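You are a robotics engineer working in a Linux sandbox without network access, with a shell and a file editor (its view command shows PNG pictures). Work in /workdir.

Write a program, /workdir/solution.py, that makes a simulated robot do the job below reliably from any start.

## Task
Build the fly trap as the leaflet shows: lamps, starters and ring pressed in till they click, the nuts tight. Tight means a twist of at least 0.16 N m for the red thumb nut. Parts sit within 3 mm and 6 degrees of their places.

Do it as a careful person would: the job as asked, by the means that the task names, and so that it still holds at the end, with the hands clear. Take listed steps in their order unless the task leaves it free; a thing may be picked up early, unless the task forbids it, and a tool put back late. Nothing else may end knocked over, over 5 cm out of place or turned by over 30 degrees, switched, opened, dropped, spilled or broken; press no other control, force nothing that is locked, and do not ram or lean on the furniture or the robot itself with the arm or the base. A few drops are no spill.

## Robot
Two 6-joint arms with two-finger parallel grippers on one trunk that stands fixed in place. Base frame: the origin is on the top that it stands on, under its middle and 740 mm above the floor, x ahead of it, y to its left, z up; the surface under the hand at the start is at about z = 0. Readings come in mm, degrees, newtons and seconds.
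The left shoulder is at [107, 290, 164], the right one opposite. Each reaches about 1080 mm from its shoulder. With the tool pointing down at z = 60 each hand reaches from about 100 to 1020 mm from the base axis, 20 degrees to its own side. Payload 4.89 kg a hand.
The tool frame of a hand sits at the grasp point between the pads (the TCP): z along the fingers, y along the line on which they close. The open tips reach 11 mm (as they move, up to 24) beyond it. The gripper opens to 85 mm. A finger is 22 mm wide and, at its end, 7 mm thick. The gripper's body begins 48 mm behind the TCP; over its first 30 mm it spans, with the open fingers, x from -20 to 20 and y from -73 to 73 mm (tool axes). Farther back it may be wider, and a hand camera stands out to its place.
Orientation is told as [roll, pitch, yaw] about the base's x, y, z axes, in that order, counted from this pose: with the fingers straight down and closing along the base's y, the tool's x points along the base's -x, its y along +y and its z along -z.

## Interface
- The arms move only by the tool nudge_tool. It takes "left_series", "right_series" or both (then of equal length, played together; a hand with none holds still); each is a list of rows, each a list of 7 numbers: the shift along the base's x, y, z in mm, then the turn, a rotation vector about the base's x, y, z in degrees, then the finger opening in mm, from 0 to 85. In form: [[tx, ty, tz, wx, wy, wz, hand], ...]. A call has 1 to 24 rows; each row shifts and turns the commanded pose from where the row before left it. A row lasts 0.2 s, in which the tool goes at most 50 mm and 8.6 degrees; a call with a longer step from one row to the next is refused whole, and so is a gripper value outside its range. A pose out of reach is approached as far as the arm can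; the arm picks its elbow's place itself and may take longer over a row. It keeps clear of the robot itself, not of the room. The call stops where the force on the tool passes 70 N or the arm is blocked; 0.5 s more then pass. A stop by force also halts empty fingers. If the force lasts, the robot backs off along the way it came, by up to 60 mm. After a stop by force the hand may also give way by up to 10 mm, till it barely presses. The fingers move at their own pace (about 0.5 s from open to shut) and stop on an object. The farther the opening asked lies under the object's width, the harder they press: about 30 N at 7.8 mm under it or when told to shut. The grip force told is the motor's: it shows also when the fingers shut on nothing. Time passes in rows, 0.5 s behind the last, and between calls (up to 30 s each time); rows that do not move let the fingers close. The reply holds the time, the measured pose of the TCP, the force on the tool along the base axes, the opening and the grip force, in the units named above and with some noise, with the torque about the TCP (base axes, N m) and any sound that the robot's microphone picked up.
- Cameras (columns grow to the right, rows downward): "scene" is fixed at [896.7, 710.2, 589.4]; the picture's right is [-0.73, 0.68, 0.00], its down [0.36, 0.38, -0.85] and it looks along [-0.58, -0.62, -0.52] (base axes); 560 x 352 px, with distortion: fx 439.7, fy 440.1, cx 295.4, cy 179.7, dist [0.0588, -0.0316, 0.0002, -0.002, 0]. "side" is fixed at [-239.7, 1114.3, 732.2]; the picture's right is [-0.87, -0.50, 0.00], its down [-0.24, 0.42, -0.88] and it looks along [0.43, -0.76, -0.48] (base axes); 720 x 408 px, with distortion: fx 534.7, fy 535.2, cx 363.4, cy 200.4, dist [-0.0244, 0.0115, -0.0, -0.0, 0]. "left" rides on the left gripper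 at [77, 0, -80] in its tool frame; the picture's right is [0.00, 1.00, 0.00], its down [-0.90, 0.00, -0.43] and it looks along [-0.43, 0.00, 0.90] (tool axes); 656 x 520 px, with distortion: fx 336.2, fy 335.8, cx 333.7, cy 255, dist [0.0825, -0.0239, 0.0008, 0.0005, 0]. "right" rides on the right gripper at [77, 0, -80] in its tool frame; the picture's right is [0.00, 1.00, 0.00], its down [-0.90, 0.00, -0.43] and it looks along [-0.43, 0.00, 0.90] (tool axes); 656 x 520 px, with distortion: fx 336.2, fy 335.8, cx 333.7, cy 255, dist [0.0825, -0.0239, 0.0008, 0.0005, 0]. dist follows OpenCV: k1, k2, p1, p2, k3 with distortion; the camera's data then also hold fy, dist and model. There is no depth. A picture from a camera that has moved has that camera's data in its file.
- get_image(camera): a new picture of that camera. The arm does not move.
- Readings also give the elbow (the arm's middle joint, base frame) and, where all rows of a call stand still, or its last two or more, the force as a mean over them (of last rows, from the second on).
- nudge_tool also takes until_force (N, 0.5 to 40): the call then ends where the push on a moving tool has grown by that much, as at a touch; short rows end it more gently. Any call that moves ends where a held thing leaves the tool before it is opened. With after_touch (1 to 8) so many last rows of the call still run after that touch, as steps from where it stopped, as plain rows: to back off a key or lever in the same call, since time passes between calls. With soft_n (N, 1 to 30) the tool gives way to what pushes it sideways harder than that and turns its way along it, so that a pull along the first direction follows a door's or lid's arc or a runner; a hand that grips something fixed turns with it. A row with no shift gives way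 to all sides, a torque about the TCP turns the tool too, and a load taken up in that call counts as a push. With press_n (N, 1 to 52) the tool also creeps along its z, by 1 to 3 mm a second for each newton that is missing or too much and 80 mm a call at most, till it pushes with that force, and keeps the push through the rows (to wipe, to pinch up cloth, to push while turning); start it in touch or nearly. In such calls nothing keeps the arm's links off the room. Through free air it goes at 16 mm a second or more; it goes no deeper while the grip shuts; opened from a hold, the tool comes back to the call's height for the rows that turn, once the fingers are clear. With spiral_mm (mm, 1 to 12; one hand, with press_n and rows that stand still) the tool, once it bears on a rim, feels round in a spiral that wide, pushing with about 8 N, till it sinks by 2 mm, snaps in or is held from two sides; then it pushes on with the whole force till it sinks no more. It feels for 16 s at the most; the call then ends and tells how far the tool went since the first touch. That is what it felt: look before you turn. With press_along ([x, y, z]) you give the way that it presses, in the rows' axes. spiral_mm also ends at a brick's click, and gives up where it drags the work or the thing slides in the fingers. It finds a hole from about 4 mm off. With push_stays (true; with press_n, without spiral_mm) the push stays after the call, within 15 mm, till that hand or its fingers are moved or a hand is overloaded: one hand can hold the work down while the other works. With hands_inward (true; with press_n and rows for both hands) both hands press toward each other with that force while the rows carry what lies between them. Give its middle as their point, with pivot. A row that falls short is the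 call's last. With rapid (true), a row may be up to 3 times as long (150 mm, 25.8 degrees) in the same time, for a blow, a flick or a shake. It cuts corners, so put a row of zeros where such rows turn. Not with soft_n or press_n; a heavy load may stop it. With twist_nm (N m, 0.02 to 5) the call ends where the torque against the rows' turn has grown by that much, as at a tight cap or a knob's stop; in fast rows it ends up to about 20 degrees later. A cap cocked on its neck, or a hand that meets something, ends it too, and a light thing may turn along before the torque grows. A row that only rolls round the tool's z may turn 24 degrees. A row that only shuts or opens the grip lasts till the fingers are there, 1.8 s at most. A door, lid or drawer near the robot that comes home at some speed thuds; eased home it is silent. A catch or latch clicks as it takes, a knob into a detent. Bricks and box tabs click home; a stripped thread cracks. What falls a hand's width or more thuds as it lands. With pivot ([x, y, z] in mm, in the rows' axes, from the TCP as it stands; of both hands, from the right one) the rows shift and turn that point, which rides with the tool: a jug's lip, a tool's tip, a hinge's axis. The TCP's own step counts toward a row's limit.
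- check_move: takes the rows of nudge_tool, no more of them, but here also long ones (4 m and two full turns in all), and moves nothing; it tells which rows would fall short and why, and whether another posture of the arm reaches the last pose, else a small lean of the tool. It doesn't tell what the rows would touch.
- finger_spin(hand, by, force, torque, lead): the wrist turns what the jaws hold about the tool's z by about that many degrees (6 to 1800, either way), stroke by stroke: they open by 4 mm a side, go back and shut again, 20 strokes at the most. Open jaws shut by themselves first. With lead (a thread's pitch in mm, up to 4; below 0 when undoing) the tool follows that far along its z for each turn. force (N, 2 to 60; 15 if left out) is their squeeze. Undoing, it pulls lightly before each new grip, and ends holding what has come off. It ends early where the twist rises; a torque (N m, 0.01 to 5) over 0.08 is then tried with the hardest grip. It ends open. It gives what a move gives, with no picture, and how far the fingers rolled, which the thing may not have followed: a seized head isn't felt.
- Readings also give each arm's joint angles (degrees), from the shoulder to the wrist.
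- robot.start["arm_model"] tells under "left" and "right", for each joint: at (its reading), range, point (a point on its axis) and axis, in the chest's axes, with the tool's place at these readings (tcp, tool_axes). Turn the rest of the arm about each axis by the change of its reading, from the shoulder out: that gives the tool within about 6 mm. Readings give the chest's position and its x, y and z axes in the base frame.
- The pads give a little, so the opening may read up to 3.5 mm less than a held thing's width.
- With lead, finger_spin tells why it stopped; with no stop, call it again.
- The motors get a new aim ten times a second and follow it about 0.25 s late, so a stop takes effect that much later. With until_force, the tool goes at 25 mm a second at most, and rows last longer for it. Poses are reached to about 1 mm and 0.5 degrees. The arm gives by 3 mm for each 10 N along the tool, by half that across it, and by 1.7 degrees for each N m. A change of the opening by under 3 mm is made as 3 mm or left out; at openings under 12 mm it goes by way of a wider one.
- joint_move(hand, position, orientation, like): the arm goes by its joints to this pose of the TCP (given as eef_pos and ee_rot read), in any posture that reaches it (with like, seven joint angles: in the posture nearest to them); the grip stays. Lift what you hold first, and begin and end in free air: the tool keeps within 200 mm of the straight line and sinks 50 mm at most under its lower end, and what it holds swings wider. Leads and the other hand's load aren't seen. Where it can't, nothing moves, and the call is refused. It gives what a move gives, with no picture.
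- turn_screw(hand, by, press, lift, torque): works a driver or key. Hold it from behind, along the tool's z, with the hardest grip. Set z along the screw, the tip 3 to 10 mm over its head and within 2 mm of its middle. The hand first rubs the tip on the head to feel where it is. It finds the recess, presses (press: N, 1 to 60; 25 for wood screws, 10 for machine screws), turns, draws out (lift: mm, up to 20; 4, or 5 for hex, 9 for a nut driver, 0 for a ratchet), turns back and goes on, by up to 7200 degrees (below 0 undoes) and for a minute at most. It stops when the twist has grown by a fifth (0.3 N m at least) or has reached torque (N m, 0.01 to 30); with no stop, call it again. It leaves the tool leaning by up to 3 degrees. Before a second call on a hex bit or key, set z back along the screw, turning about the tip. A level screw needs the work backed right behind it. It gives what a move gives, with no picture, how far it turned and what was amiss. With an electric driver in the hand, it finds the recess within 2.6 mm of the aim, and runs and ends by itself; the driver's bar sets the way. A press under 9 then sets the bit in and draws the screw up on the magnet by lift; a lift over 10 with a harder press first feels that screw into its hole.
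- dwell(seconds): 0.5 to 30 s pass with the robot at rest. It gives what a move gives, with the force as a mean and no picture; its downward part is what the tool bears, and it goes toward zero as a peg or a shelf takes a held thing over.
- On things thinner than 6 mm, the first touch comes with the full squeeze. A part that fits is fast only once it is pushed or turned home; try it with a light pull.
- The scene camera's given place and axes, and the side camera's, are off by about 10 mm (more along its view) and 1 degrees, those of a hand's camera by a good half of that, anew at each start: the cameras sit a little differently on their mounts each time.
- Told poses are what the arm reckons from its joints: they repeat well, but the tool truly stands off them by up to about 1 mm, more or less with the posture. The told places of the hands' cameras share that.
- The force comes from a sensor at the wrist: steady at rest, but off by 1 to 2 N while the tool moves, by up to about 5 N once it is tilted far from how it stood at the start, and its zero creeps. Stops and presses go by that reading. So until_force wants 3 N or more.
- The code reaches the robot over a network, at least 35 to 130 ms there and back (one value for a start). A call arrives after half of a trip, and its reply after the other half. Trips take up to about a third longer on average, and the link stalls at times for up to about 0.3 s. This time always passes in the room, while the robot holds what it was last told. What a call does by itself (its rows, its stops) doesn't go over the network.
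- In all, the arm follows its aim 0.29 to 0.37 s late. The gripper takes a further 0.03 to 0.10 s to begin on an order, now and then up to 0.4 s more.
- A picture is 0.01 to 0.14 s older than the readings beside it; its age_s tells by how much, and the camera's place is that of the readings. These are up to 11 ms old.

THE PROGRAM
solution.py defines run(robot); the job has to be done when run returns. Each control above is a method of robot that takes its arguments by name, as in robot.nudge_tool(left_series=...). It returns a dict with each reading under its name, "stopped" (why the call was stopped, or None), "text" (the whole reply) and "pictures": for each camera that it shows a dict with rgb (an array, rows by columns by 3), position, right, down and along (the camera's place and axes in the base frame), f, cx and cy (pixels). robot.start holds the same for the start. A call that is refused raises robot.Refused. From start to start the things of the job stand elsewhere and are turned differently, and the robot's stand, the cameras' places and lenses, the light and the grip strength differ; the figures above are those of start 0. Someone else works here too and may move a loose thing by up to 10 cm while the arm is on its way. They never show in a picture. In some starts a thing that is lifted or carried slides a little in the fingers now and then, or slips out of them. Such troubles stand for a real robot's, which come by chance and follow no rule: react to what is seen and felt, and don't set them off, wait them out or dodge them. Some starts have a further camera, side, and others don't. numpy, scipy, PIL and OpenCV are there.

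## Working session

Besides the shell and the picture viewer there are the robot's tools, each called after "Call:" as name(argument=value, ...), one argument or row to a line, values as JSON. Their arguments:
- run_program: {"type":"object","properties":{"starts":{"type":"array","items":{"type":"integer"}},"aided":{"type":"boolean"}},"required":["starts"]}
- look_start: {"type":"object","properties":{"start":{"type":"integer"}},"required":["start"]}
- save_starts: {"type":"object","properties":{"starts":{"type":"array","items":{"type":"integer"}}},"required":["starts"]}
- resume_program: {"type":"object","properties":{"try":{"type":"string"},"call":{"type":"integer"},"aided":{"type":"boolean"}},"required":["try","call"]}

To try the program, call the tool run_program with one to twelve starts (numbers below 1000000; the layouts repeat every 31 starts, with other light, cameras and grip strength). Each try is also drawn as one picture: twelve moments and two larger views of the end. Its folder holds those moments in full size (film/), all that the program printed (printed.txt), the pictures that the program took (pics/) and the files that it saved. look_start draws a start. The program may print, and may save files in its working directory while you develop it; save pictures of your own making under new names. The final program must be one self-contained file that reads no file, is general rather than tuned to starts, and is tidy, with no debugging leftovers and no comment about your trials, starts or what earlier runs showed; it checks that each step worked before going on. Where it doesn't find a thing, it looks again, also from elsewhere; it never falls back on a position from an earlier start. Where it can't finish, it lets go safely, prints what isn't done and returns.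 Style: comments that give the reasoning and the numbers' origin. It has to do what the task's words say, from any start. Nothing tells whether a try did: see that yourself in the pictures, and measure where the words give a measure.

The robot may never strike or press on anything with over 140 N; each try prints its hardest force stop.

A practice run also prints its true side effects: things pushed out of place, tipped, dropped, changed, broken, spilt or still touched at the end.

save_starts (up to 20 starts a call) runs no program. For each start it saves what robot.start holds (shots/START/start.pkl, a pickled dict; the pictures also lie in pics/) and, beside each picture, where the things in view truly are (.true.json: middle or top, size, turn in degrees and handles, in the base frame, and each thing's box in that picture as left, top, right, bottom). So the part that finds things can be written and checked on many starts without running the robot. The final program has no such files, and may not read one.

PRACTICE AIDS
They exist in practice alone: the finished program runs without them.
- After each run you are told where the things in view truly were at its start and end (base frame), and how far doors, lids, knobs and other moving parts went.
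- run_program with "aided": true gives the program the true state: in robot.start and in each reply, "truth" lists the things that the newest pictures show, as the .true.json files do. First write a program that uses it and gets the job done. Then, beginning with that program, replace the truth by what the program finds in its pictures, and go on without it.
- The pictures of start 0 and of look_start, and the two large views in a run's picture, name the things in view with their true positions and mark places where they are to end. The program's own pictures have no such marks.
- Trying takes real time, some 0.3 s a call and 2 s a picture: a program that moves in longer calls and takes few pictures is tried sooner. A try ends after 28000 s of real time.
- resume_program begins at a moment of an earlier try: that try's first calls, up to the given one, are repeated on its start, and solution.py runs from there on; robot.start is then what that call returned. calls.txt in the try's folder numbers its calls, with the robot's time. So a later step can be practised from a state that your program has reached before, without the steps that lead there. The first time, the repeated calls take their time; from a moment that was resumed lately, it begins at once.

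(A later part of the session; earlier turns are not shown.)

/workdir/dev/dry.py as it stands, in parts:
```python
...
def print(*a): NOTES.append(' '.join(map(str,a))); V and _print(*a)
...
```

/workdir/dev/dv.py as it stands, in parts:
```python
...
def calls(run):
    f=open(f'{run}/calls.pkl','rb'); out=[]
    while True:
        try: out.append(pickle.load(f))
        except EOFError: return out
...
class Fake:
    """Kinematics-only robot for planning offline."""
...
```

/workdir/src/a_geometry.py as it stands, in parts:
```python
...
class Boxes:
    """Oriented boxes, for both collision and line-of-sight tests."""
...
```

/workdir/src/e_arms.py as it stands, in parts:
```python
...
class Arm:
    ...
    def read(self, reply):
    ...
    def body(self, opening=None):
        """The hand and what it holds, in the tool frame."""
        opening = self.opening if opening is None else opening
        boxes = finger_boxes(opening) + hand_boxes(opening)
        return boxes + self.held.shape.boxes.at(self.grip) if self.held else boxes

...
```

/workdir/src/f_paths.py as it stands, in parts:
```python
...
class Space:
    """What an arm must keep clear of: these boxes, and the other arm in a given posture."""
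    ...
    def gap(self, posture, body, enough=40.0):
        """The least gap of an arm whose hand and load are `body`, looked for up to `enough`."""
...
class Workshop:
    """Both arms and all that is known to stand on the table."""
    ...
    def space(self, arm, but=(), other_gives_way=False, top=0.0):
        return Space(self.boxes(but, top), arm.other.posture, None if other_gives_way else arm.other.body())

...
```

```bash
cd /workdir; cat dev/hook.py dev/main.py dev/args.py dev/dry.py dev/dv.py dev/ed.py dev/build.py
```

```text
# ---- development hook (not part of the final program) ----
import pickle as _pk, time as _tm, traceback as _tb, os as _os
np.set_printoptions(precision=2,suppress=True,linewidth=170)
class Rec:
    """Wraps the robot: counts calls and records replies."""
    def __init__(s,robot,n=0):
        s._r=robot; s.start=robot.start; s.Refused=robot.Refused; s.n=n; s.t=robot.start['time']; s.f=open('calls.pkl','wb'); s.last={k:v for k,v in robot.start.items() if k not in ('pictures','truth')}
        _pk.dump(('start',{}, {k:v for k,v in robot.start.items() if k!='pictures'}),s.f)
    def __getattr__(s,name):
        if name.startswith('__'): raise AttributeError(name)
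        fn=getattr(s._r,name)
        def call(**kw):
            s.n+=1
            r=fn(**kw); s.t=r.get('time',s.t); q=dict(r)
            if r.get('pictures'):
                q['pictures']={c:{k:v for k,v in p.items() if k!='rgb'} for c,p in r['pictures'].items()}
                for c,p in r['pictures'].items(): cv2.imwrite(f'c{s.n:04d}_{c}.png',p['rgb'][...,::-1])
            if 'left_eef_pos' in q: s.last={k:v for k,v in q.items() if k not in ('pictures','truth')}
            _pk.dump((name,kw,q),s.f); s.f.flush()
            return r
        return call
    def __getstate__(s): return {}
REC=None
def log(*a):
    print(f'[{REC.n} {REC.t:.0f}s]',*a,flush=True)
_LOG=None
def log(*a):
    global _LOG
    _LOG=_LOG or open('log.txt','w')
    print(f'[{REC.n} {REC.t:.0f}s c{_tm.process_time():.0f}]',*a,file=_LOG,flush=True)
_look=Arm.look
SHOTS=[]
def _look2(self):
    s=_look(self); s.n=REC.n
    SHOTS.append((REC.n,self.name,s.tool,s.opening,s.robot.middles,s.robot.halves,s.robot.axes))
    _pk.dump(SHOTS,open('shots.pkl','wb')); return s
Arm.look=_look2
_fit=Fit.__init__
def _fit2(self,jobs,sigma,sweep=None,start=None):
    _fit(self,jobs,sigma,sweep,start)
    if VERBOSE: log('   fit',[getattr(j[0],'n',None) for j in jobs],np.array(self.shares),self.count,self.values)
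VERBOSE=True
Fit.__init__=_fit2
def save_state(shop,name):
    for a in shop.arms: a.robot=None
    st=dict(n=REC.n,reply=REC.last,wall=shop.wall,things=[{k:v for k,v in t.__dict__.items() if k!='shape'} for t in shop.things],
            arms=[dict(fix=a.camera_fix,asked=a.asked,grip=a.grip,held=shop.things.index(a.held) if a.held else None,hold=getattr(a,'hold',None).__dict__ if a.held else None) for a in shop.arms])
    for a in shop.arms: a.robot=REC
    _pk.dump(st,open(f'state_{name}.pkl','wb')); log('STATE',name,REC.n)
def load_state(robot,path):
    global REC
    st=_pk.load(open('/workdir/runs/'+path,'rb')); REC=Rec(robot,st['n']); shop=Workshop(REC); shop.wall=st['wall']; shop.unseen=Boxes()
    for d in st['things']:
        t=Thing(d['kind'],d['pose']); t.__dict__.update(d); shop.things.append(t)
    shop.base=shop.things[0]
    for a,d in zip(shop.arms,st['arms']):
        a.camera_fix,a.asked,a.grip=d['fix'],d['asked'],d['grip']
        if d['held'] is not None: a.held=shop.things[d['held']]; a.hold=Hold.__new__(Hold); a.hold.__dict__.update(d['hold'])
    return shop
def _overlay(fit):
    ims={}
    for t in fit.trace(2.0):
        s=t.shot; at,w=t.edges(1.3); k=id(s)
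        if k not in ims: ims[k]=cv2.resize(np.clip(s.rgb**0.7*130,0,255).astype(np.uint8)[...,::-1],None,fx=1.5,fy=1.5,interpolation=cv2.INTER_CUBIC)
        for p,o,ww in zip(t.start,at,w):
            q=((p+0.5)*1.5-0.5)*8; cv2.circle(ims[k],(int(q[0]),int(q[1])),7,(0,255,0) if abs(o)<1 and ww>0.25 else (0,0,255),-1,cv2.LINE_AA,3)
    return np.hstack(list(ims.values()))
import sys as _sys
def _fit2(self,jobs,sigma,sweep=None,start=None):
    _fit(self,jobs,sigma,sweep,start)
    f=_sys._getframe(1); who=f.f_code.co_name; up=f.f_back.f_code.co_name
    if up=='find' or who=='calibrate' or not VERBOSE: return
    log('   ',who,'<',up,sorted({getattr(j[0],'n',0) for j in jobs}),np.array(self.shares),self.count,self.values[:6],'+-',self.doubt[:6])
    if self.count: cv2.imwrite(f'f{REC.n:04d}_{who}_{getattr(jobs[0][0],"n",0)}.jpg',_overlay(self))
Fit.__init__=_fit2
_call=Arm.call
_SKIP=('time','left_','right_','chest','left joints','right joints','head pan','stops so far')
def _call2(self,control,**kw):
    r=_call(self,control,**kw)
    extra=[l for l in r['text'].split('\n') if l and not l.startswith(_SKIP)]
    extra=[l.replace("the force on the tool changed by as much as was asked; the commanded pose now lies on the row's line, as far along as the tool got",'touch') for l in extra]
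    extra=[l[:70] for l in extra]
    if extra and not (len(extra)==1 and extra[0].endswith('touch')): log('  >',self.name,control,extra)
    return r
Arm.call=_call2
def rel(shop,arm):
    p=inv(shop.base.pose)@arm.tool@arm.grip
    return np.r_[p[:3,3],Rotation.from_matrix(p[:3,:3]).as_rotvec(degrees=True)]
def guarded(fn):
    def run(robot):
        try: fn(robot)
        except Exception: log(_tb.format_exc()[-700:])
    return run
def of(shop,kind): return [t for t in shop.things if t.kind==kind and t.on_base is None]
def F(shop,arm): return shop.base.pose[:3,:3].T@arm.force
def say(shop,arm,tag=''): log(tag,rel(shop,arm),'F',F(shop,arm),'T',arm.torque,'op',arm.opening)
def probe(shop,arm,way,force=3,pace=0.5,back=True,tag='probe'):
    start=arm.aim; d=shop.base.pose[:3,:3]@np.array(way,float)
    hit=arm.feel(frame(d)@arm.aim,force,pace); arm.nudge(np.zeros((3,6))); say(shop,arm,f'{tag} {way} hit={hit}')
    if back: arm.glide(start,4)
    return hit
def truth(cam,*names):
    r=REC.get_image(camera=cam.name if hasattr(cam,'name') else cam)
    for t in r.get('truth',[]):
        if any(n in t['name'] for n in names): log('   TRUE',[v for k,v in t.items() if 'box' not in k])
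def traced(name,after=None):
    fn=globals()[name]
    def wrapper(*a,**k):
        r=fn(*a,**k)
        if after: after(r,*a)
        return r
    globals()[name]=wrapper
traced('advance',lambda r,shop,arm,seat,to,force,pace: r is not False and r is not np.False_ and log(f'   stop on way to {to:.0f}: out {still_out(shop,arm,seat):.1f}',rel(shop,arm),'F',F(shop,arm)))
traced('hover',lambda r,shop,arm,seat: log('  hover',arm.name,'watched',r[1],rel(shop,arm)))
traced('pick',lambda arm,shop,thing,*a: log('  picked',arm.name,arm.opening,'cost',round(arm.hold.cost,1),'F',arm.force))
def sides(shop,arm,d=3):
    for w in ((d,0,0),(-d,0,0),(0,d,0),(0,-d,0)): probe(shop,arm,w,3,0.4)
def curve(shop,arm,n,step=1.0,limit=40):
    for k in range(n):
        arm.sounds=''; arm.nudge([np.r_[0,0,-step,0,0,0]]+[np.zeros(6)]*2); say(shop,arm,'curve')
        if arm.force[2]>limit: break
# dev main: the real run(), logged; SPIN=False leaves the nuts loose on the rods; FROM resumes a state
_run=run
def print(*a,**k):
    if k.get('file'): return __import__('builtins').print(*a,**k)
    log('PRINT',*a); __import__('builtins').print(*a)
_insist=insist
def insist(shop,seat,step,*a):
    global SHOP; SHOP=shop
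    k=SEATS.index(seat); log('SEAT',k,seat.kind,step.__name__,'real',round(_tm.time()-T0))
    if k>=LAST: raise Lost('dev stop')
    if step.__name__=='build_in': save_state(shop,f'before{k}')
    def logged(*b):
        try: return step(*b)
        except Trouble:
            log(' / '.join(f'{f.name}:{f.lineno}' for f in _tb.extract_tb(_sys.exc_info()[2])[1:])); save_state(shop,f'trouble{REC.n}'); raise
    return _insist(shop,seat,logged,*a)
_survey=survey
def survey(shop):
    _survey(shop); log('wall',shop.wall,'base',shop.base.pose[:3,3],heading(shop.base.pose[:3,0]))
    for t in shop.things[1:]:
        if t.kind in KIT or 'board' in t.kind: log('  ',t.kind,t.middle().round())
traced('look_at_seat',lambda r,*a: log(f'  seat out {r:.1f}'))
traced('find_again',lambda r,shop,t: log('  found',t.kind,t.middle(),t.pose[2,:3]))
traced('set_down',lambda r,shop,arm,*a: log('  set down',arm.name,arm.tool[:3,3]))
traced('drag',lambda r,shop,t,*a: log('  dragged',t.kind,t.middle()))
traced('hand_over',lambda r,shop,*a: log('  handed to',r.name,r.opening))
if not SPIN:
    def tighten(shop,arm): return True
    _las=look_at_seat
    def look_at_seat(shop,arm,thing,seat,*a): return _las(shop,arm,thing,seat,*a)-7*(seat.kind=='nut')
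T0=_tm.time()
def run(robot):
    global REC,SEATS
    try:
        if FROM:
            shop=load_state(robot,FROM)
            try:
                for seat in SEATS[FIRST:]: insist(shop,seat,build_in,seat)
            except (Trouble,Lost) as t: print('Stopped',t)
            clear_hands(shop)
        else:
            REC=Rec(robot); _run(REC)
    except Exception: log(_tb.format_exc()[-1500:]); print('CRASH')
    log('END real',round(_tm.time()-T0))
FROM,FIRST,LAST,SPIN=None,0,99,False
"""Planner-only dry run: python dev/dry.py RUN STATE [first seat] ; vision is stubbed, the robot is kinematic."""
exec(open('/workdir/dev/dv.py').read())
import time,traceback,types
_print=print; V=False; NOTES=[]
def print(*a): NOTES.append(' '.join(map(str,a))); V and _print(*a)
class Fit:
    def __init__(s,jobs,sigma,sweep=None,start=None): s.values=np.zeros(len(sigma)); s.share=0.95; s.count=100
def _look(self):
    s=types.SimpleNamespace(eye=self.tool@MOUNT,tool=self.tool,opening=self.opening)
    s.robot=(self.posture.boxes()[:5]+self.other.posture.boxes()+(finger_boxes(self.opening)+hand_boxes(self.opening)[:-1]).at(self.tool)+empty_hand(self.other.opening).at(self.other.tool))
    s.project=lambda p:p[:,:2]; s.colours=lambda p:np.ones((1,p.shape[1],3))*np.where(np.arange(p.shape[1])%10==0,2,1)[None,:,None]**np.array([LABEL(),0,0])
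    return s
Arm.look=_look
RNG=np.random.default_rng(0)
def LABEL(): return int(RNG.integers(2))
_grasp=grasp
def grasp(arm,thing,hold):
    setattr(arm.robot,arm.name+'_width',hold.width); _grasp(arm,thing,hold)
_drag=drag
def drag(shop,thing,r):
    shop.left.robot.left_width=shop.left.robot.right_width=0; _drag(shop,thing,r); print('dragged',thing.kind,thing.middle())
def advance(shop,arm,seat,to,force,pace):
    out=still_out(shop,arm,seat); stop=0 if force>20 else seat.bears
    if force>20: arm.sounds+='snap'
    if out>max(to,stop)+0.01: arm.follow([[arm.aim,frame(shop.base.pose[:3,:3]@seat.away*(max(to,stop)-out))@arm.aim]],8)
    return to<stop
def find_again(shop,thing): pass
Fake.finger_spin=lambda s,**k: dict(s.start,**{'stopped':'twist','fingers rolled':0})
_set=set_down
def set_down(shop,arm,spots):
    t=arm.held; _set(shop,arm,spots); print('moved',t.kind,'from',t.rested[:2,3].round(),'to',t.pose[:2,3].round())
_nudge=Arm.nudge; WORST=[]
def _n2(self,steps,**o):
    r=_nudge(self,steps,**o)
    if Posture.reaching(self.sign,self.tool) is None: print('UNREACHABLE',self.name,self.tool[:3,3],[f.name for f in traceback.extract_stack()[-6:-1]])
    return r
Arm.nudge=_n2
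def dry(shop,first=0,last=99):
    NOTES.clear(); t0=time.time(); k=first
    for a in shop.arms: setattr(a.robot,a.name+'_width',a.hold.width if a.held else 0)
    try:
        homes=[(b,b.pose) for b in loose(shop,'block')]
        for k,seat in list(enumerate(SEATS))[first:last]:
            t=time.time(); insist(shop,seat,build_in,seat)
            for b,h in homes*(k==0): insist(shop,seat,put_back,b,h)
            if time.time()-t>15: print(f'slow {k} {seat.kind} {time.time()-t:.0f}s')
            V and _print(k,seat.kind,round(time.time()-t,1))
        clear_hands(shop); ok=True
    except (Trouble,Lost) as t: print('STOP',k,t); ok=False
    return ok,round(time.time()-t0),shop.left.robot.rows//5,list(NOTES)
if __name__=='__main__':
    V=True
    _print(dry(offline(sys.argv[1],sys.argv[2]),*map(int,sys.argv[3:])))
# loads the solution's modules into one namespace + debug helpers
import glob,pickle,json,os,sys
import numpy as np
np.set_printoptions(precision=2,suppress=True,linewidth=170)
for _f in sorted(glob.glob('/workdir/src/*.py')): exec(compile(open(_f).read(),_f,'exec'))
def _told(p):
    return frame(p['position'],Rotation.from_matrix(np.stack([p['right'],p['down'],p['along']],1)).as_matrix())
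def _tool(r,h): return frame(r[h+'_eef_pos'],Rotation.from_euler('xyz',r[h+'_ee_rot'],degrees=True).as_matrix()@np.diag([-1.,1,-1]))
def loadshot(f,fix=np.zeros(6)):
    r=pickle.load(open(f,'rb')); h,p=list(r['pictures'].items())[0]
    M=shift(77,0,-80)@turn(y=-25.5)@turn(z=90); tool=frame(r[h+'_eef_pos'],_told(p)[:3,:3]@M[:3,:3].T)
    s=Shot(p,tool@M@displaced(fix),tool,r[h+'_opening']); s.told=tool@M; s.side=h; return s
def orth(s,pose,ur,vr,k=6,grid=10,gain=110):
    U,V=np.meshgrid(np.arange(ur[0],ur[1],1/k),np.arange(vr[0],vr[1],1/k))
    im=np.clip(s.colours(s.project(apply(pose,np.stack([U,V,0*U],-1))))*gain,0,255).astype(np.uint8)[...,::-1].copy(); ov=im.copy()
    for a in np.arange(np.ceil(ur[0]/grid)*grid,ur[1],grid):
        x=int(round((a-ur[0])*k)); cv2.line(ov,(x,0),(x,im.shape[0]),(0,255,255),1)
        for m in (im,ov): cv2.putText(m,'%g'%a,(x+1,10),0,0.35,(0,255,0))
    for a in np.arange(np.ceil(vr[0]/grid)*grid,vr[1],grid):
        y=int(round((a-vr[0])*k)); cv2.line(ov,(0,y),(im.shape[1],y),(0,255,255),1)
        for m in (im,ov): cv2.putText(m,'%g'%a,(1,y-1),0,0.35,(0,255,0))
    return cv2.addWeighted(im,0.7,ov,0.3,0)
def overlay(fit,k=0,zoom=3,crop=True,pad=25):
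    t=fit.trace(2.0)[k]; at,w=t.edges(1.3); s=t.shot
    im=np.clip(s.rgb*110,0,255).astype(np.uint8)[...,::-1]
    a=np.zeros(2,int); b=np.array([s.width,s.height])
    if crop and len(t.start): a=np.maximum(t.start.min(0)-pad,0).astype(int); b=np.minimum(t.start.max(0)+pad,b).astype(int)
    im=cv2.resize(im[a[1]:b[1],a[0]:b[0]],None,fx=zoom,fy=zoom,interpolation=cv2.INTER_CUBIC)
    for p,o,ww in zip(t.start,at,w):
        q=((p-a+0.5)*zoom-0.5)*8
        cv2.circle(im,(int(q[0]),int(q[1])),8,(0,255,0) if abs(o)<1 and ww>0.25 else (0,0,255),-1,cv2.LINE_AA,3)
    return im
def sheet(ims,out,W=1600):
    x=y=h=0; P=[]
    for im in ims:
        if x+im.shape[1]>W and x: x=0;y+=h;h=0
        P.append((x,y)); x+=im.shape[1]+2; h=max(h,im.shape[0]+2)
    M=np.zeros((y+h,max(p[0]+i.shape[1] for p,i in zip(P,ims)),3),np.uint8)
    for (x,y),im in zip(P,ims): M[y:y+im.shape[0],x:x+im.shape[1]]=im
    cv2.imwrite(out,M)
def calls(run):
    f=open(f'{run}/calls.pkl','rb'); out=[]
    while True:
        try: out.append(pickle.load(f))
        except EOFError: return out
def picture(run,n,C=None):
    C=C or calls(run); h,p=list(C[n][2]['pictures'].items())[0]; p=dict(p)
    p['rgb']=cv2.imread(f'{run}/c{n:04d}_{h}.png')[...,::-1].copy(); return h,p
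def survey_shots(run):
    C=calls(run); out=[]
    for n,h,tool,op,m,hv,ax in pickle.load(open(f'{run}/shots.pkl','rb')):
        s=Shot(picture(run,n,C)[1],tool@MOUNT,tool,op); s.robot=Boxes(m,hv,ax); s.side=h; s.n=n; out.append(s)
    return out
def calibrated(run):
    S=survey_shots(run); fx=pickle.load(open(f'{run}/fix.pkl','rb'))
    for s in S: s.eye=s.tool@MOUNT@displaced(fx[s.side])
    return S,fx
class Fake:
    """Kinematics-only robot for planning offline."""
    class Refused(Exception): pass
    def __init__(s,reply):
        s.start=dict(reply); s.start['text']=''; s.rows=0
    def nudge_tool(s,**kw):
        r=s.start
        for h,sg in (('left',1),('right',-1)):
            if h+'_series' in kw:
                t=_tool(r,h)
                for row in kw[h+'_series']: t=stepped(t,np.array(row[:6])); s.rows+=1
                p=Posture.reaching(sg,t)
                r[h+'_eef_pos']=t[:3,3]; r[h+'_ee_rot']=Rotation.from_matrix((t@DOWN)[:3,:3]).as_euler('xyz',degrees=True)
                if p: r[h+'_joint angles']=np.insert(p.joints,2,0)
                r[h+'_opening']=max(row[6],getattr(s,h+'_width',0))
        r['stopped']=None
        return r
def offline(run,name,n=None):
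    st=pickle.load(open(f'/workdir/runs/{run}/state_{name}.pkl','rb'))
    if 'reply' in st and n is None: reply=st['reply']
    else:
        C=calls(f'/workdir/runs/{run}'); reply=[c[2] for c in C[:n or st['n']] if 'left_eef_pos' in c[2]][-1]
    shop=Workshop(Fake(reply)); shop.wall=st['wall']; shop.unseen=Boxes()
    for d in st['things']:
        t=Thing(d['kind'],d['pose']); t.__dict__.update(d); shop.things.append(t)
    shop.base=shop.things[0]
    for a,d in zip(shop.arms,st['arms']):
        a.camera_fix,a.asked,a.grip=d['fix'],d['asked'],d['grip']
        if d['held'] is not None: a.held=shop.things[d['held']]; a.hold=Hold.__new__(Hold); a.hold.__dict__.update(d['hold'])
    return shop
def run_shots(run,state=None):
    """Calibrated shots of a run by call number (works for resumed runs too)."""
    run='/workdir/runs/'+run; C=calls(run)
    st=pickle.load(open(sorted(glob.glob(run+'/state_*.pkl'))[0],'rb')); fix=dict(zip(('left','right'),[a['fix'] for a in st['arms']]))
    L=pickle.load(open(f'{run}/shots.pkl','rb'))
    off=min(int(os.path.basename(f)[1:5]) for f in glob.glob(run+'/c[0-9]*.png'))-[k for k,c in enumerate(C) if c[2].get('pictures') and k][0]
    class Lazy(dict):
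        def __missing__(s,m):
            n,h,tool,op,mm,hv,ax=[l for l in L if l[0]==m][0]
            p=dict(C[n-off][2]['pictures'][h]); p['rgb']=cv2.imread(f'{run}/c{n:04d}_{h}.png')[...,::-1].copy()
            t=Shot(p,tool@MOUNT@displaced(fix[h]),tool,op); t.robot=Boxes(mm,hv,ax); t.n=n; t.side=h; s[m]=t; return t
    S=Lazy(); S.numbers=[l[0] for l in L]; S.reply=lambda n: C[n-off][2]
    return S
def edit(p,*pairs):
    s=open(p).read()
    for a,b in pairs:
        assert s.count(a)==1,(p,a,s.count(a))
        s=s.replace(a,b)
    open(p,'w').write(s)
def between(p,a,b=None):
    s=open(p).read(); i=s.index(a); return s[i:s.index(b,i)] if b else s[i:]
#!/usr/bin/env python3
"""build.py [dev_main.py]  -> solution.py ; with an argument, the dev hook and that main are appended."""
import glob,sys
parts=[open(f).read().rstrip('\n') for f in sorted(glob.glob('/workdir/src/*.py'))]
if len(sys.argv)>1:
    parts+=[open('/workdir/dev/hook.py').read()]+[open(f).read() for f in sys.argv[1:]]
open('/workdir/solution.py','w').write('\n\n\n'.join(parts)+'\n')
compile(open('/workdir/solution.py').read(),'solution.py','exec')
print('built',sum(p.count('\n') for p in parts),'lines')
```

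```bash
cd /workdir; for s in 1 2 3 4 5 6 7 8 9 10 11 13; do echo -n "$s: "; tail -1 runs/024_start$s/log.txt; done; ls -la --time-style=full-iso runs/024_start*/log.txt; cat tmp/load.txt | awk 'NR%4==0' | head -20; cat runs/024_start2/log.txt
```

```text
1: [128 213s c20] END real 326
2: [2 2s c11] END real 13
3: [68 130s c16] END real 195
4: [133 227s c18] END real 354
5: [184 330s c30] END real 543
6: [784 1328s c80] END real 2040
7: [222 404s c27] END real 579
8: [139 230s c19] END real 349
9: [71 133s c16] END real 196
10: [91 171s c18] END real 243
11: [282 516s c27] END real 682
13: [68 151s c469] END real 642
-rw-r--r-- 1 agent agent  9081 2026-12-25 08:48:33.998955374 +0000 runs/024_start1/log.txt
-rw-r--r-- 1 agent agent  2861 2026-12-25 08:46:12.530949407 +0000 runs/024_start10/log.txt
-rw-r--r-- 1 agent agent 17211 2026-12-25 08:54:34.139729415 +0000 runs/024_start11/log.txt
-rw-r--r-- 1 agent agent  2792 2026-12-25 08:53:55.746968945 +0000 runs/024_start13/log.txt
-rw-r--r-- 1 agent agent   245 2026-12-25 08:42:53.110940996 +0000 runs/024_start2/log.txt
-rw-r--r-- 1 agent agent  2623 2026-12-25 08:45:24.902947398 +0000 runs/024_start3/log.txt
-rw-r--r-- 1 agent agent  8497 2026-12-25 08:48:34.386955390 +0000 runs/024_start4/log.txt
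-rw-r--r-- 1 agent agent 13394 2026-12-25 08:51:13.978962122 +0000 runs/024_start5/log.txt
-rw-r--r-- 1 agent agent 70641 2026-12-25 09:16:38.251026413 +0000 runs/024_start6/log.txt
-rw-r--r-- 1 agent agent 17153 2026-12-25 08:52:51.586966239 +0000 runs/024_start7/log.txt
-rw-r--r-- 1 agent agent  8336 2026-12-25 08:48:29.402955180 +0000 runs/024_start8/log.txt
-rw-r--r-- 1 agent agent  2622 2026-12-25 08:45:24.522947382 +0000 runs/024_start9/log.txt
08:44:22 3.35 1.01 0.35 5/182 4789 Mem: 3984 1697 2054 13 456 2286
08:48:22 1.74 1.48 0.73 3/167 4842 Mem: 3984 1113 2630 13 467 2871
08:52:22 1.22 1.36 0.86 3/149 4905 Mem: 3984 716 3126 13 369 3268
08:56:22 0.15 0.79 0.76 2/133 4958 Mem: 3984 447 3539 13 224 3537
09:00:22 0.04 0.36 0.58 2/129 4982 Mem: 3984 439 3581 13 175 3545
09:04:22 0.07 0.19 0.45 2/130 5007 Mem: 3984 430 3598 13 160 3554
09:08:22 0.00 0.08 0.34 2/130 5031 Mem: 3984 427 3599 13 163 3557
09:12:22 0.01 0.06 0.27 2/131 5056 Mem: 3984 431 3597 13 158 3552
09:16:22 0.03 0.07 0.22 2/131 5081 Mem: 3984 433 3595 13 158 3551
[2 2s c10] PRINT Stopped: the base is nowhere to be seen. Not done: tray, lamp, lamp, starter, starter, card, post, post, post, post, wide grille, wide grille, narrow grille, narrow grille, roof, nut, nut, nut, nut, ring.
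[2 2s c11] END real 13
```

```bash
cd /workdir; pkill -f "load.txt" ; cat > tmp/t2.py <<'E'
exec(open('/workdir/dev/dv.py').read())
C=calls('/workdir/runs/024_start2')
for c in C: print(c[0],{k:v for k,v in c[2].items() if 'eef' in k or 'joint' in k or k=='stopped'})
shop=Workshop(Fake(C[-1][2]))
for a in shop.arms:
    print(a.name,shop.space(a).gap(a.posture,a.body()),shop.space(a,other_gives_way=True).gap(a.posture,a.body()),Space(Boxes(),a.other.posture,a.other.body()).gap(a.posture,a.body()))
E
python tmp/t2.py; ps aux | grep -c sleep; cat runs/024_start3/log.txt | head -40
```

```text
start {'stopped': None, 'left_eef_pos': [310.5, 783.0, 315.0], 'left_joint angles': [-73.1, -9.6, 0.0, 103.4, 93.8, 90.0, -73.1], 'right_eef_pos': [385.1, 48.2, 350.8], 'right_joint angles': [41.7, 8.4, 0.0, 80.3, 88.7, 90.0, 41.8]}
nudge_tool {'stopped': None, 'left_eef_pos': [310.5, 783.0, 379.6], 'left_joint angles': [-73.0, -9.5, 0.0, 93.9, 84.4, 90.0, -73.1], 'right_eef_pos': [385.0, 48.2, 350.7], 'right_joint angles': [41.7, 8.4, 0.0, 80.4, 88.8, 90.0, 41.8], "left joints allow a turn about the tool's z of": [100.0, -240.0]}
nudge_tool {'stopped': None, 'left_eef_pos': [310.5, 783.0, 379.5], 'left_joint angles': [-73.1, -9.5, 0.0, 93.8, 84.4, 90.0, -73.1], 'right_eef_pos': [384.9, 48.1, 379.7], 'right_joint angles': [41.7, 8.6, 0.0, 75.9, 84.5, 90.0, 41.8], "right joints allow a turn about the tool's z of": [130.0, -210.0]}
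left -12.587671632690778 -12.587671632690778 40.0
right 15.0 15.0 38.920718572053275
3
[49 69s c13] wall -686.0 base [374.98 -49.98   0.01] -0.026002415574294883
[49 69s c13]    roof [ 465. -326.   11.]
[49 69s c13]    easel [ 646. -323.  130.]
[49 69s c13]    panel board [474. 232.  11.]
[49 69s c13]    post board [350. 241.   9.]
[49 69s c13]    tray [ 124. -251.   10.]
[49 69s c13]    lamp [145. -57.   8.]
[49 69s c13]    lamp [137. 260.   8.]
[49 69s c13]    starter [516.  54.  10.]
[49 69s c13]    starter [252.  85.  10.]
[49 69s c13]    nut [ 223. -315.    7.]
[49 69s c13]    nut [ 220. -386.    8.]
[49 69s c13]    nut [ 301. -349.    7.]
[49 69s c13]    nut [ 302. -254.    7.]
[49 69s c13]    block [255. 295.  10.]
[49 69s c13]    ring [382. 422.   7.]
[49 69s c13] SEAT 0 tray build_in real 122
[49 69s c13] STATE before0 49
[52 86s c14]     fit_resting < look_again [52] [0.94] 254 [-0.59 -0.16  0.    0.    0.02 -0.11] +- [0.19 0.06 0.32 0.15 0.14 0.12]
[56 92s c14]   picked left 27.3 cost 0.0 F [ 0.6  0.2 -0.3]
[62 109s c14]   set down left [ 124.6 -104.    75.6]
[68 130s c16]   dragged tray [  65.99 -235.68    9.98]
[68 130s c16] 150, in insist
    return step(shop, *arguments)
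  File "solution.py", line 2325, in logged
    try: return step(*b)
                ~~~~^^^^
  File "solution.py", line 2105, in build_in
    arm = take(shop, seat)
  File "solution.py", line 2080, in take
    move_aside(shop, parts[0], LANE.at(shop.base.pose), can_be_taken)
    ~~~~~~~~~~^^^^^^^^^^^^^^^^^^^^^^^^^^^^^^^^^^^^^^^^^^^^^^^^^^^^^^^
  File "solution.py", line 2007, in move_aside
    find_again(shop, thing)
    ~~~~~~~~~~^^^^^^^^^^^^^
  File "solution.py", line 2293, in wrapper
    r=fn(*a,**k)
  File "solution.py", line 2021, in find_again
    for shot in itertools.chain(nearby, (view(shop, arm, eye) for arm, eye in lookouts(shop))):
                ~~~~~~~~~~~~~~~^^^^^^^^^^^^^^^^^^^^^^^^^^^^^^^^^^^^^^^^^^^^^^^^^^^^^^^^^^^^^^^
```

```bash
cd /workdir; grep -v "fit_\|STATE" runs/024_start6/log.txt | cut -c1-190 | head -230
```

```text
[54 74s c13] wall -682.0 base [374.47 -49.92   0.33] -0.01997295473995235
[54 74s c13]    roof [ 454. -349.   11.]
[54 74s c13]    easel [ 646. -323.  130.]
[54 74s c13]    panel board [536. 225.  11.]
[54 74s c13]    post board [335. 214.   8.]
[54 74s c13]    tray [ 286. -304.   10.]
[54 74s c13]    lamp [204.  23.   8.]
[54 74s c13]    lamp [406. 473.   8.]
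[54 74s c13]    starter [155. 271.  10.]
[54 74s c13]    starter [ 204. -176.   10.]
[54 74s c13]    nut [ 192. -384.    8.]
[54 74s c13]    nut [  97. -222.    8.]
[54 74s c13]    nut [ 197. -112.    7.]
[54 74s c13]    nut [ 201. -486.    7.]
[54 74s c13]    block [255. 295.  10.]
[54 74s c13]    ring [363. 404.   7.]
[54 74s c13] SEAT 0 tray build_in real 117
[62 99s c14]   picked left 14.1 cost 0.0 F [-0.2 -0.1 -1.1]
[65 112s c14]   > right nudge_tool ['right hand out of reach, approached as far as the arm can: row 15 (row']
[75 120s c15]   hover left watched True [-119.71    0.47    7.14    0.11    0.09    0.22]
[78 132s c15]    stop on way to -5: out -0.9 [-30.07   0.4    7.43   0.11  -0.01   0.22] F [-1.4 -0.2 -0.8]
[84 138s c15]   seat out -0.5
[84 138s c15] SEAT 0 tray put_back real 202
[84 138s c15] SEAT 1 lamp build_in real 202
[92 155s c16]   picked right 36.0 cost 0.0 F [ 0.6 -0.2 -0.9]
[103 174s c16]   handed to left 11.5
[116 194s c19]   hover left watched True [-7.51 25.99 49.46 -0.09  0.09  0.03]
[117 197s c19]    stop on way to -4: out 6.6 [-7.61 26.94 41.56  0.01  0.09  0.03] F [-0.9  0.3 -0. ]
[119 202s c19]    stop on way to -4: out 1.6 [-8.05 27.04 36.56  0.01 -0.01  0.03] F [-0.5  0.3  1.1]
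[120 205s c19]   > left nudge_tool ['heard: snap', 'stopped in row 11 (left hand): touch']
[120 205s c19]    stop on way to -14: out 0.5 [-8.   26.99 35.46  0.11  0.09  0.03] F [-1.4  0.   1.2]
[126 210s c20]   seat out 1.2
[126 210s c20] SEAT 2 lamp build_in real 326
[133 225s c20]   picked left 36.0 cost 0.0 F [-0.4 -0.3 -0.8]
[145 248s c21]   handed to right 11.5
[158 270s c23]   hover right watched True [  -7.84  -26.79   49.05    0.41   -0.22 -179.85]
[160 276s c23]    stop on way to -4: out 1.1 [  -7.27  -26.91   36.05    0.41   -0.22 -179.85] F [ 0.7 -0.6  1. ]
[161 279s c23]   > right nudge_tool ['heard: snap', 'stopped in row 12 (right hand): touch']
[161 279s c23]    stop on way to -14: out -0.4 [  -7.48  -26.87   34.65    0.1    -0.38 -179.85] F [ 0.6 -0.5  1.1]
[167 284s c23]   seat out 1.4
[167 284s c23] SEAT 3 starter build_in real 452
[179 310s c24]   picked right 21.1 cost 0.0 F [ 0.5 -0.1 -0.2]
[191 335s c25]   handed to left 21.1
[203 351s c26]   hover left watched True [  -7.57   65.94   49.29    0.2    -0.38 -179.68]
[204 355s c26]    stop on way to -4: out 1.2 [  -7.88   66.07   38.19    0.2    -0.38 -179.68] F [-0.5 -0.3  0.6]
[205 358s c26]   > left nudge_tool ['heard: snap', 'stopped in row 12 (left hand): touch']
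[205 358s c26]    stop on way to -14: out 0.1 [  -7.78   65.94   37.09    0.2    -0.22 -179.68] F [-0.3 -0.2  0.9]
[211 364s c26]   seat out -0.1
[211 364s c26] SEAT 4 starter build_in real 551
[223 389s c29]   picked left 21.1 cost 0.0 F [-0.5  0.  -1. ]
[235 413s c30]   handed to right 21.1
[248 433s c31]   hover right watched True [ -7.54 -65.46  48.79   0.07  -0.21 179.94]
[249 437s c31]    stop on way to -4: out 1.4 [ -7.65 -66.    38.4    0.07  -0.37 179.94] F [ 1.1 -0.2  1.5]
[250 440s c31]   > right nudge_tool ['heard: snap', 'stopped in row 12 (right hand): touch']
[250 440s c31]    stop on way to -14: out 0.1 [  -7.55  -65.7    37.1    -0.07    0.37 -179.96] F [ 0.9 -0.6  0.7]
[256 446s c31]   seat out 0.0
[256 446s c31] SEAT 5 card build_in real 659
[264 462s c32]   picked left 2.9 cost 0.0 F [-0.8 -0.2 -0.5]
[277 484s c34]   hover left watched True [  27.88   -0.38   49.08    0.11   -0.11 -179.92]
[279 491s c34]    stop on way to -5: out 0.5 [  28.     -0.49   33.48    0.11    0.04 -179.92] F [-0.6 -0.3  0.8]
[285 496s c34]   seat out -0.4
[285 496s c34] SEAT 6 post build_in real 728
[293 513s c35]   picked right 20.0 cost 0.0 F [ 0.7 -0.9 -0.9]
[305 529s c36]   hover right watched True [ 52.46  92.36 174.23  -0.35   0.1  -90.2 ]
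[309 543s c36]    stop on way to -5: out 0.3 [ 52.5   92.67  41.32  -0.28   0.02 -90.2 ] F [ 0.8 -0.3  0.9]
[315 548s c37]   seat out 0.0
[315 548s c37] SEAT 7 post build_in real 807
[323 564s c37]   picked right 20.0 cost 0.0 F [ 0.5 -0.7 -0.7]
[335 580s c39]   hover right watched True [ 53.46 -92.29 174.11   0.37  -0.02 -90.17]
[339 594s c39]    stop on way to -5: out 1.3 [ 53.18 -92.35  42.31   0.21  -0.02 -90.07] F [ 1.3 -0.6  0.4]
[345 599s c39]   seat out 0.3
[345 599s c39] SEAT 8 post build_in real 880
[353 616s c39]   picked right 20.0 cost 0.0 F [ 1.1 -0.6 -1.3]
[366 635s c41]   hover right watched True [-53.15  93.37 173.6   -0.02  -0.05   0.12]
[370 649s c41]    stop on way to -5: out 0.3 [-52.65  93.04  41.29  -0.02  -0.05   0.12] F [ 0.8 -1.   0.3]
[376 654s c42]   seat out 0.5
[376 654s c42] SEAT 9 post build_in real 964
[385 674s c42]   picked right 20.0 cost 0.0 F [ 1.1 -0.5 -1.4]
[397 690s c44]   hover right watched True [-52.35 -93.37 174.07   0.09  -0.08 -90.13]
[401 704s c44]    stop on way to -5: out 1.0 [-53.09 -93.16  41.97   0.09  -0.08 -90.13] F [ 0.5 -0.9  0. ]
[407 709s c44]   seat out -0.1
[407 709s c44] SEAT 10 wide grille build_in real 1057
[414 721s c45]   picked left 4.0 cost 0.0 F [-0.5 -0.3 -0.5]
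[428 743s c46]   hover left watched True [ 52.88  -0.49 157.33  -0.15   0.07   0.09]
[431 755s c46]    stop on way to -5: out 1.1 [53.43 -0.18 46.14  0.15  0.07  0.19] F [-0.2 -0.5  0.8]
[437 761s c46]   seat out 3.5
[441 768s c46]    stop on way to -5: out 3.5 [53.06 -0.   48.55 -0.    0.    0.11] F [-0.01 -0.7   1.  ]
[443 771s c46]    stop on way to -5: out 3.4 [53.15 -0.1  48.45 -0.   -0.1   0.11] F [ 0.09 -0.6   0.9 ]
[445 774s c46]    stop on way to -5: out 3.3 [53.05  0.8  48.34 -0.   -0.1   0.11] F [ 0.09 -0.5   1.1 ]
[447 776s c47]    stop on way to -5: out 3.6 [53.35 -0.4  48.65  0.   -0.1  -0.39] F [ 0.09 -0.7   1.  ]
[449 779s c47]    stop on way to -5: out 3.4 [52.49 -0.11 48.35  0.1   0.4   0.11] F [-0.1 -0.2  0.6]
[451 782s c47]    stop on way to -5: out 3.5 [52.65  0.4  48.54 -0.   -0.1   0.11] F [ 0.09 -0.5   0.8 ]
[453 786s c47]    stop on way to -5: out 3.6 [53.55  0.2  48.65  0.   -0.1  -0.39] F [-0.41 -0.6   1.  ]
[455 789s c47]    stop on way to -5: out 3.6 [53.25 -0.2  48.65 -0.   -0.09  0.41] F [-0.31 -0.5   0.8 ]
[457 792s c47]    stop on way to -5: out 3.6 [52.65 -0.89 48.64  0.   -0.1  -0.49] F [-0.11 -0.4   1.  ]
[459 795s c47]    stop on way to -5: out 3.6 [53.28  0.8  48.55  0.    0.3   0.01] F [-0.61 -0.8   1.1 ]
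[461 798s c47]    stop on way to -5: out 3.5 [52.34  0.2  48.54 -0.   -0.19  0.51] F [ 0.19 -0.5   0.8 ]
[463 801s c47]    stop on way to -5: out 3.5 [52.79 -0.19 48.55  0.01  0.3  -0.49] F [-0.41 -0.3   0.9 ]
[465 804s c47]    stop on way to -5: out 3.5 [53.34  0.1  48.55 -0.   -0.19  0.51] F [-0.11 -0.8   0.6 ]
[467 808s c47]    stop on way to -5: out 3.3 [52.85  0.01 48.34 -0.1  -0.2  -0.39] F [-0.01 -0.3   0.7 ]
[468 809s c47] build_in:2108 / put_in:1896 / slide_home:1821
[468 809s c47] PRINT wide grille: the wide grille does not go in
[481 826s c49]   hover left watched True [ 53.28   0.39 156.29   0.06   0.04   0.16]
[484 838s c49]    stop on way to -5: out 0.4 [53.73  0.14 45.39  0.06 -0.06  0.16] F [ 0.3 -0.7  0.7]
[490 844s c49]   seat out -0.1
[490 844s c49] SEAT 11 wide grille build_in real 1331
[497 858s c49]   picked left 4.0 cost 0.0 F [ 0.3 -0.6 -0.5]
[509 873s c51]   hover left watched True [-52.82   0.09 156.99  -0.25  -0.07   0.06]
[512 885s c51]    stop on way to -5: out 0.4 [-51.9   -0.12  45.4   -0.15  -0.07   0.06] F [ 0.2 -0.6  1. ]
[518 890s c52]   seat out -0.6
[518 890s c52] SEAT 12 narrow grille build_in real 1397
[526 908s c52]   picked left 4.0 cost 0.0 F [ 0.4 -0.6 -0.5]
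[539 926s c54]   hover left watched True [  0.47  92.47 156.87   0.     0.01 -89.92]
[542 938s c54]    stop on way to -5: out 0.6 [  0.64  93.39  45.58   0.08  -0.07 -89.92] F [ 0.8 -0.6  0.4]
[548 944s c55]   seat out -0.4
[548 944s c55] SEAT 13 narrow grille build_in real 1464
[555 956s c55]   picked left 4.0 cost 0.0 F [ 0.4 -0.5 -0.5]
[569 976s c56]   hover left watched True [  0.12 -92.97 156.52   0.2    0.1   90.29]
[572 988s c56]    stop on way to -5: out 0.6 [  0.62 -92.45  45.62   0.04  -0.05  90.19] F [ 0.7 -0.8  0.5]
[578 993s c57]   seat out -0.2
[578 993s c57] SEAT 14 roof build_in real 1545
[586 1010s c57]   picked right 44.0 cost 0.0 F [ 1.6 -0.7 -2.4]
[601 1039s c60]   hover right watched True [  -0.37    0.04  174.08   -0.06    0.34 -179.92]
[604 1046s c60]    stop on way to -5: out 1.3 [  -0.28    0.19  154.28    0.26    0.65 -179.92] F [ 1.21 -0.5  -1.3 ]
[610 1052s c60]   seat out 1.7
[610 1052s c60] SEAT 15 nut build_in real 1638
[619 1077s c65]   picked left 24.0 cost 1.0 F [ 0.  -0.3 -0.8]
[631 1093s c66]   hover left watched True [ 53.46  93.07 174.52  -0.24   0.2   90.12]
[632 1097s c66]    stop on way to 2: out 7.1 [ 52.88  92.48 164.12  -0.27   0.31  90.1 ] F [-1.4  -1.9  -0.21]
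[638 1102s c67]   seat out 6.5
[638 1102s c67] SEAT 16 nut build_in real 1716
[647 1122s c68]   picked left 23.7 cost 0.0 F [ 0.2 -0.3 -1. ]
[661 1146s c70]   hover left watched True [ 52.78 -92.71 174.31   0.03   0.07  29.9 ]
[662 1150s c70]    stop on way to 2: out 6.6 [ 52.67 -93.4  163.61  -0.04  -0.06  29.9 ] F [ 0.49 -3.7  -1.51]
[668 1155s c70]   seat out 6.2
[668 1155s c70] SEAT 17 nut build_in real 1791
[675 1167s c71]   picked left 23.7 cost 0.0 F [ 0.4 -0.5 -1.2]
[687 1182s c72]   hover left watched True [ -53.06   93.12  173.87    0.19   -0.09 -120.05]
[688 1186s c72]    stop on way to 2: out 8.6 [ -53.51   92.85  165.57    0.19   -0.09 -120.05] F [ 0.1 -1.3 -0.7]
[690 1189s c72]    stop on way to 2: out 6.8 [ -53.62   92.99  163.77   -0.11    0.44 -120.05] F [-3.6   0.02 -0.43]
[696 1194s c73]   seat out 6.3
[696 1194s c73] SEAT 18 nut build_in real 1863
[704 1211s c74]   picked left 23.7 cost 1.0 F [ 0.3 -0.5 -1.1]
[718 1236s c78]   hover left watched True [-52.56 -93.23 174.02  -0.09  -0.12 -90.08]
[719 1240s c78]    stop on way to 2: out 6.3 [-53.91 -93.75 163.31  -0.06  -0.01 -90.08] F [ 0.4 -0.4 -0.4]
[725 1246s c78]   seat out 5.3
[725 1246s c78] SEAT 19 ring build_in real 1949
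[733 1259s c78] build_in:2105 / take:2072 / wrapper:2293 / pick:1523 / grasp:1495
[733 1259s c78] PRINT ring: the fingers did not close on the ring
[740 1269s c79] build_in:2105 / take:2072 / wrapper:2293 / pick:1523 / grasp:1495
[740 1269s c79] PRINT ring: the fingers did not close on the ring
[747 1278s c79] build_in:2105 / take:2072 / wrapper:2293 / pick:1523 / grasp:1495
[747 1278s c79] PRINT ring: the fingers did not close on the ring
[754 1287s c79] build_in:2105 / take:2072 / wrapper:2293 / pick:1523 / grasp:1495
[754 1287s c79] PRINT ring: the fingers did not close on the ring
[761 1296s c79] build_in:2105 / take:2072 / wrapper:2293 / pick:1523 / grasp:1495
[761 1296s c79] PRINT ring: the fingers did not close on the ring
[768 1305s c79] build_in:2105 / take:2072 / wrapper:2293 / pick:1523 / grasp:1495
[768 1305s c79] PRINT ring: the fingers did not close on the ring
[775 1314s c79] build_in:2105 / take:2072 / wrapper:2293 / pick:1523 / grasp:1495
[775 1314s c79] PRINT ring: the fingers did not close on the ring
[782 1323s c79] build_in:2105 / take:2072 / wrapper:2293 / pick:1523 / grasp:1495
[782 1323s c79] PRINT ring: the fingers did not close on the ring
[782 1323s c79] PRINT Stopped: the ring did not go in within 8 tries. Not done: ring.
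[784 1328s c80] END real 2040
```

```bash
cd /workdir; cat > dev/c.py <<'E'
"""python dev/c.py RUN a b : calls a..b in short"""
exec(open('/workdir/dev/dv.py').read())
run='/workdir/runs/'+sys.argv[1]; C=calls(run)
off=min(int(os.path.basename(f)[1:5]) for f in glob.glob(run+'/c[0-9]*.png'))-[k for k,c in enumerate(C) if c[2].get('pictures') and k][0]
for n in range(int(sys.argv[2]),int(sys.argv[3])+1):
    name,kw,r=C[n-off]
    h='left' if 'left_series' in kw or kw.get('hand')=='left' or kw.get('camera')=='left' else 'right'
    o={k:v for k,v in kw.items() if 'series' not in k}
    rows=kw.get(h+'_series')
    print(n,name[:6],h,o or '',len(rows) if rows else '',f'ask {rows[-1][6]:.0f}' if rows else '',*[r.get(f'{h}_{k}','') for k in ('eef_pos','ee_rot','opening','ft_force')],(r.get('stopped') or '')[:40])
    if len(sys.argv)>4 and r.get('truth'):
        for t in r['truth']:
            if sys.argv[4] in t['name']: print('    ',{k:v for k,v in t.items() if 'box' not in k})
E
python dev/c.py 024_start6 726 733; grep -A3 "SEAT 19" runs/024_start6/log.txt; grep -v "fit_\|STATE" runs/024_start11/log.txt | cut -c1-170 | sed -n '16,200p' | grep -v "stop on\|heard" | head -50
```

```text
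726 nudge_ left  16 ask 24 [341.0, 408.6, 87.6] [-0.2, -0.2, -12.4] 24.3 [0.6, -0.6, -0.6] 
727 nudge_ left  2 ask 24 [341.3, 408.7, 87.8] [-0.1, -0.1, -12.4] 24.3 [0.5, -0.7, -0.6] 
728 get_im left {'camera': 'left'}       
729 nudge_ left  3 ask 24 [341.0, 409.7, 56.0] [-0.1, -0.1, -12.4] 24.3 [0.5, -0.6, -0.3] 
730 nudge_ left {'until_force': 6} 8 ask 24 [341.0, 409.8, 28.0] [-0.1, -0.1, -12.4] 24.3 [0.5, -0.7, -0.2] 
731 nudge_ left  1 ask 0 [341.0, 409.7, 28.0] [-0.1, 0.4, -12.4] 17.3 [0.3, -0.7, 0.0] 
732 nudge_ left  1 ask 24 [341.0, 409.7, 28.0] [-0.1, 0.4, -12.4] 23.7 [0.7, -0.5, -0.6] 
733 nudge_ left  5 ask 24 [341.1, 409.7, 87.1] [0.2, 0.1, -12.4] 23.7 [0.6, -0.5, -1.1] 
[725 1246s c78] SEAT 19 ring build_in real 1949
[725 1246s c78] STATE before19 725
[728 1251s c78]     fit_resting < look_again [728] [0.8] 100 [-0.07  0.09  0.01 -0.01 -0.01  0.19] +- [0.28 0.14 0.37 0.15 0.15 0.54]
[733 1259s c78] build_in:2105 / take:2072 / wrapper:2293 / pick:1523 / grasp:1495
[49 72s c13]    ring [218. 180.   7.]
[49 72s c13] SEAT 0 tray build_in real 107
[56 92s c13]   picked right 27.2 cost 0.0 F [ 0.1  0.  -0.4]
[61 104s c13]   set down right [173.5  37.6  75.5]
[69 122s c13]   picked right 14.0 cost 0.0 F [ 0.1 -0.4 -0.7]
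[82 144s c14]   hover right watched True [-120.09   -0.17    7.58   -0.02    0.28   -0.17]
[91 163s c15]   seat out -2.5
[91 163s c15] SEAT 0 tray put_back real 224
[91 163s c15] SEAT 1 lamp build_in real 224
[100 184s c15]   picked right 36.0 cost 0.0 F [-0.1  0.1 -0.4]
[111 204s c16]   handed to left 12.0
[125 228s c19]   hover left watched True [-7.94 26.79 49.4   0.08  0.23 -0.04]
[134 243s c19]   seat out 1.2
[134 243s c19] SEAT 2 lamp build_in real 364
[141 257s c20]   picked left 27.2 cost 1.0 F [ 0.1  0.1 -0.3]
[154 286s c21]   handed to right 12.0
[167 307s c23]   hover right watched True [  -8.05  -26.23   48.42   -0.08    0.08 -179.92]
[176 322s c23]   seat out 1.3
[176 322s c23] SEAT 3 starter build_in real 491
[183 339s c24]   > right nudge_tool ['right hand out of reach, approached as far as the arm can: row 8 (row ']
[186 342s c24]   > right nudge_tool ['right hand out of reach, approached as far as the arm can: row 2 (row ']
[187 343s c24]   > right nudge_tool ['right hand out of reach, approached as far as the arm can: row 1 (row ']
[190 346s c24] build_in:2105 / take:2072 / wrapper:2293 / pick:1523 / grasp:1495
[190 346s c24] PRINT starter: the fingers did not close on the starter
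[199 365s c25]   > right nudge_tool ['right hand out of reach, approached as far as the arm can: row 2 (row ']
[200 366s c25]   > right nudge_tool ['right hand out of reach, approached as far as the arm can: row 1 (row ']
[203 369s c25] build_in:2105 / take:2072 / wrapper:2293 / pick:1523 / grasp:1495
[203 369s c25] PRINT starter: the fingers did not close on the starter
[212 388s c25]   > right nudge_tool ['right hand out of reach, approached as far as the arm can: row 2 (row ']
[213 389s c25]   > right nudge_tool ['right hand out of reach, approached as far as the arm can: row 2 (row ']
[216 393s c25] build_in:2105 / take:2072 / wrapper:2293 / pick:1523 / grasp:1495
[216 393s c25] PRINT starter: the fingers did not close on the starter
[225 412s c25]   > right nudge_tool ['right hand out of reach, approached as far as the arm can: row 2 (row ']
[226 413s c25]   > right nudge_tool ['right hand out of reach, approached as far as the arm can: row 1 (row ']
[229 417s c25] build_in:2105 / take:2072 / wrapper:2293 / pick:1523 / grasp:1495
[229 417s c25] PRINT starter: the fingers did not close on the starter
[238 435s c26]   > right nudge_tool ['right hand out of reach, approached as far as the arm can: row 2 (row ']
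[239 436s c26]   > right nudge_tool ['right hand out of reach, approached as far as the arm can: row 1 (row ']
[242 440s c26] build_in:2105 / take:2072 / wrapper:2293 / pick:1523 / grasp:1495
[242 440s c26] PRINT starter: the fingers did not close on the starter
[251 459s c26]   > right nudge_tool ['right hand out of reach, approached as far as the arm can: row 2 (row ']
[252 460s c26]   > right nudge_tool ['right hand out of reach, approached as far as the arm can: row 1 (row ']
[255 464s c26] build_in:2105 / take:2072 / wrapper:2293 / pick:1523 / grasp:1495
[255 464s c26] PRINT starter: the fingers did not close on the starter
[264 482s c27]   > right nudge_tool ['right hand out of reach, approached as far as the arm can: row 2 (row ']
[265 484s c27]   > right nudge_tool ['right hand out of reach, approached as far as the arm can: row 1 (row ']
[268 487s c27] build_in:2105 / take:2072 / wrapper:2293 / pick:1523 / grasp:1495
[268 487s c27] PRINT starter: the fingers did not close on the starter
[277 506s c27]   > right nudge_tool ['right hand out of reach, approached as far as the arm can: row 2 (row ']
[278 507s c27]   > right nudge_tool ['right hand out of reach, approached as far as the arm can: row 1 (row ']
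```

```bash
cd /workdir; ls runs/024_start6/f07*
```

```text
runs/024_start6/f0700_fit_resting_700.jpg
runs/024_start6/f0712_fit_held_710.jpg
runs/024_start6/f0712_fit_trap_710.jpg
runs/024_start6/f0712_fit_trap_712.jpg
runs/024_start6/f0717_fit_held_715.jpg
runs/024_start6/f0717_fit_trap_715.jpg
runs/024_start6/f0717_fit_trap_717.jpg
runs/024_start6/f0725_fit_resting_723.jpg
runs/024_start6/f0725_fit_trap_723.jpg
runs/024_start6/f0725_fit_trap_725.jpg
runs/024_start6/f0728_fit_resting_728.jpg
runs/024_start6/f0735_fit_resting_735.jpg
runs/024_start6/f0742_fit_resting_742.jpg
runs/024_start6/f0749_fit_resting_749.jpg
runs/024_start6/f0756_fit_resting_756.jpg
runs/024_start6/f0763_fit_resting_763.jpg
runs/024_start6/f0770_fit_resting_770.jpg
runs/024_start6/f0777_fit_resting_777.jpg
```

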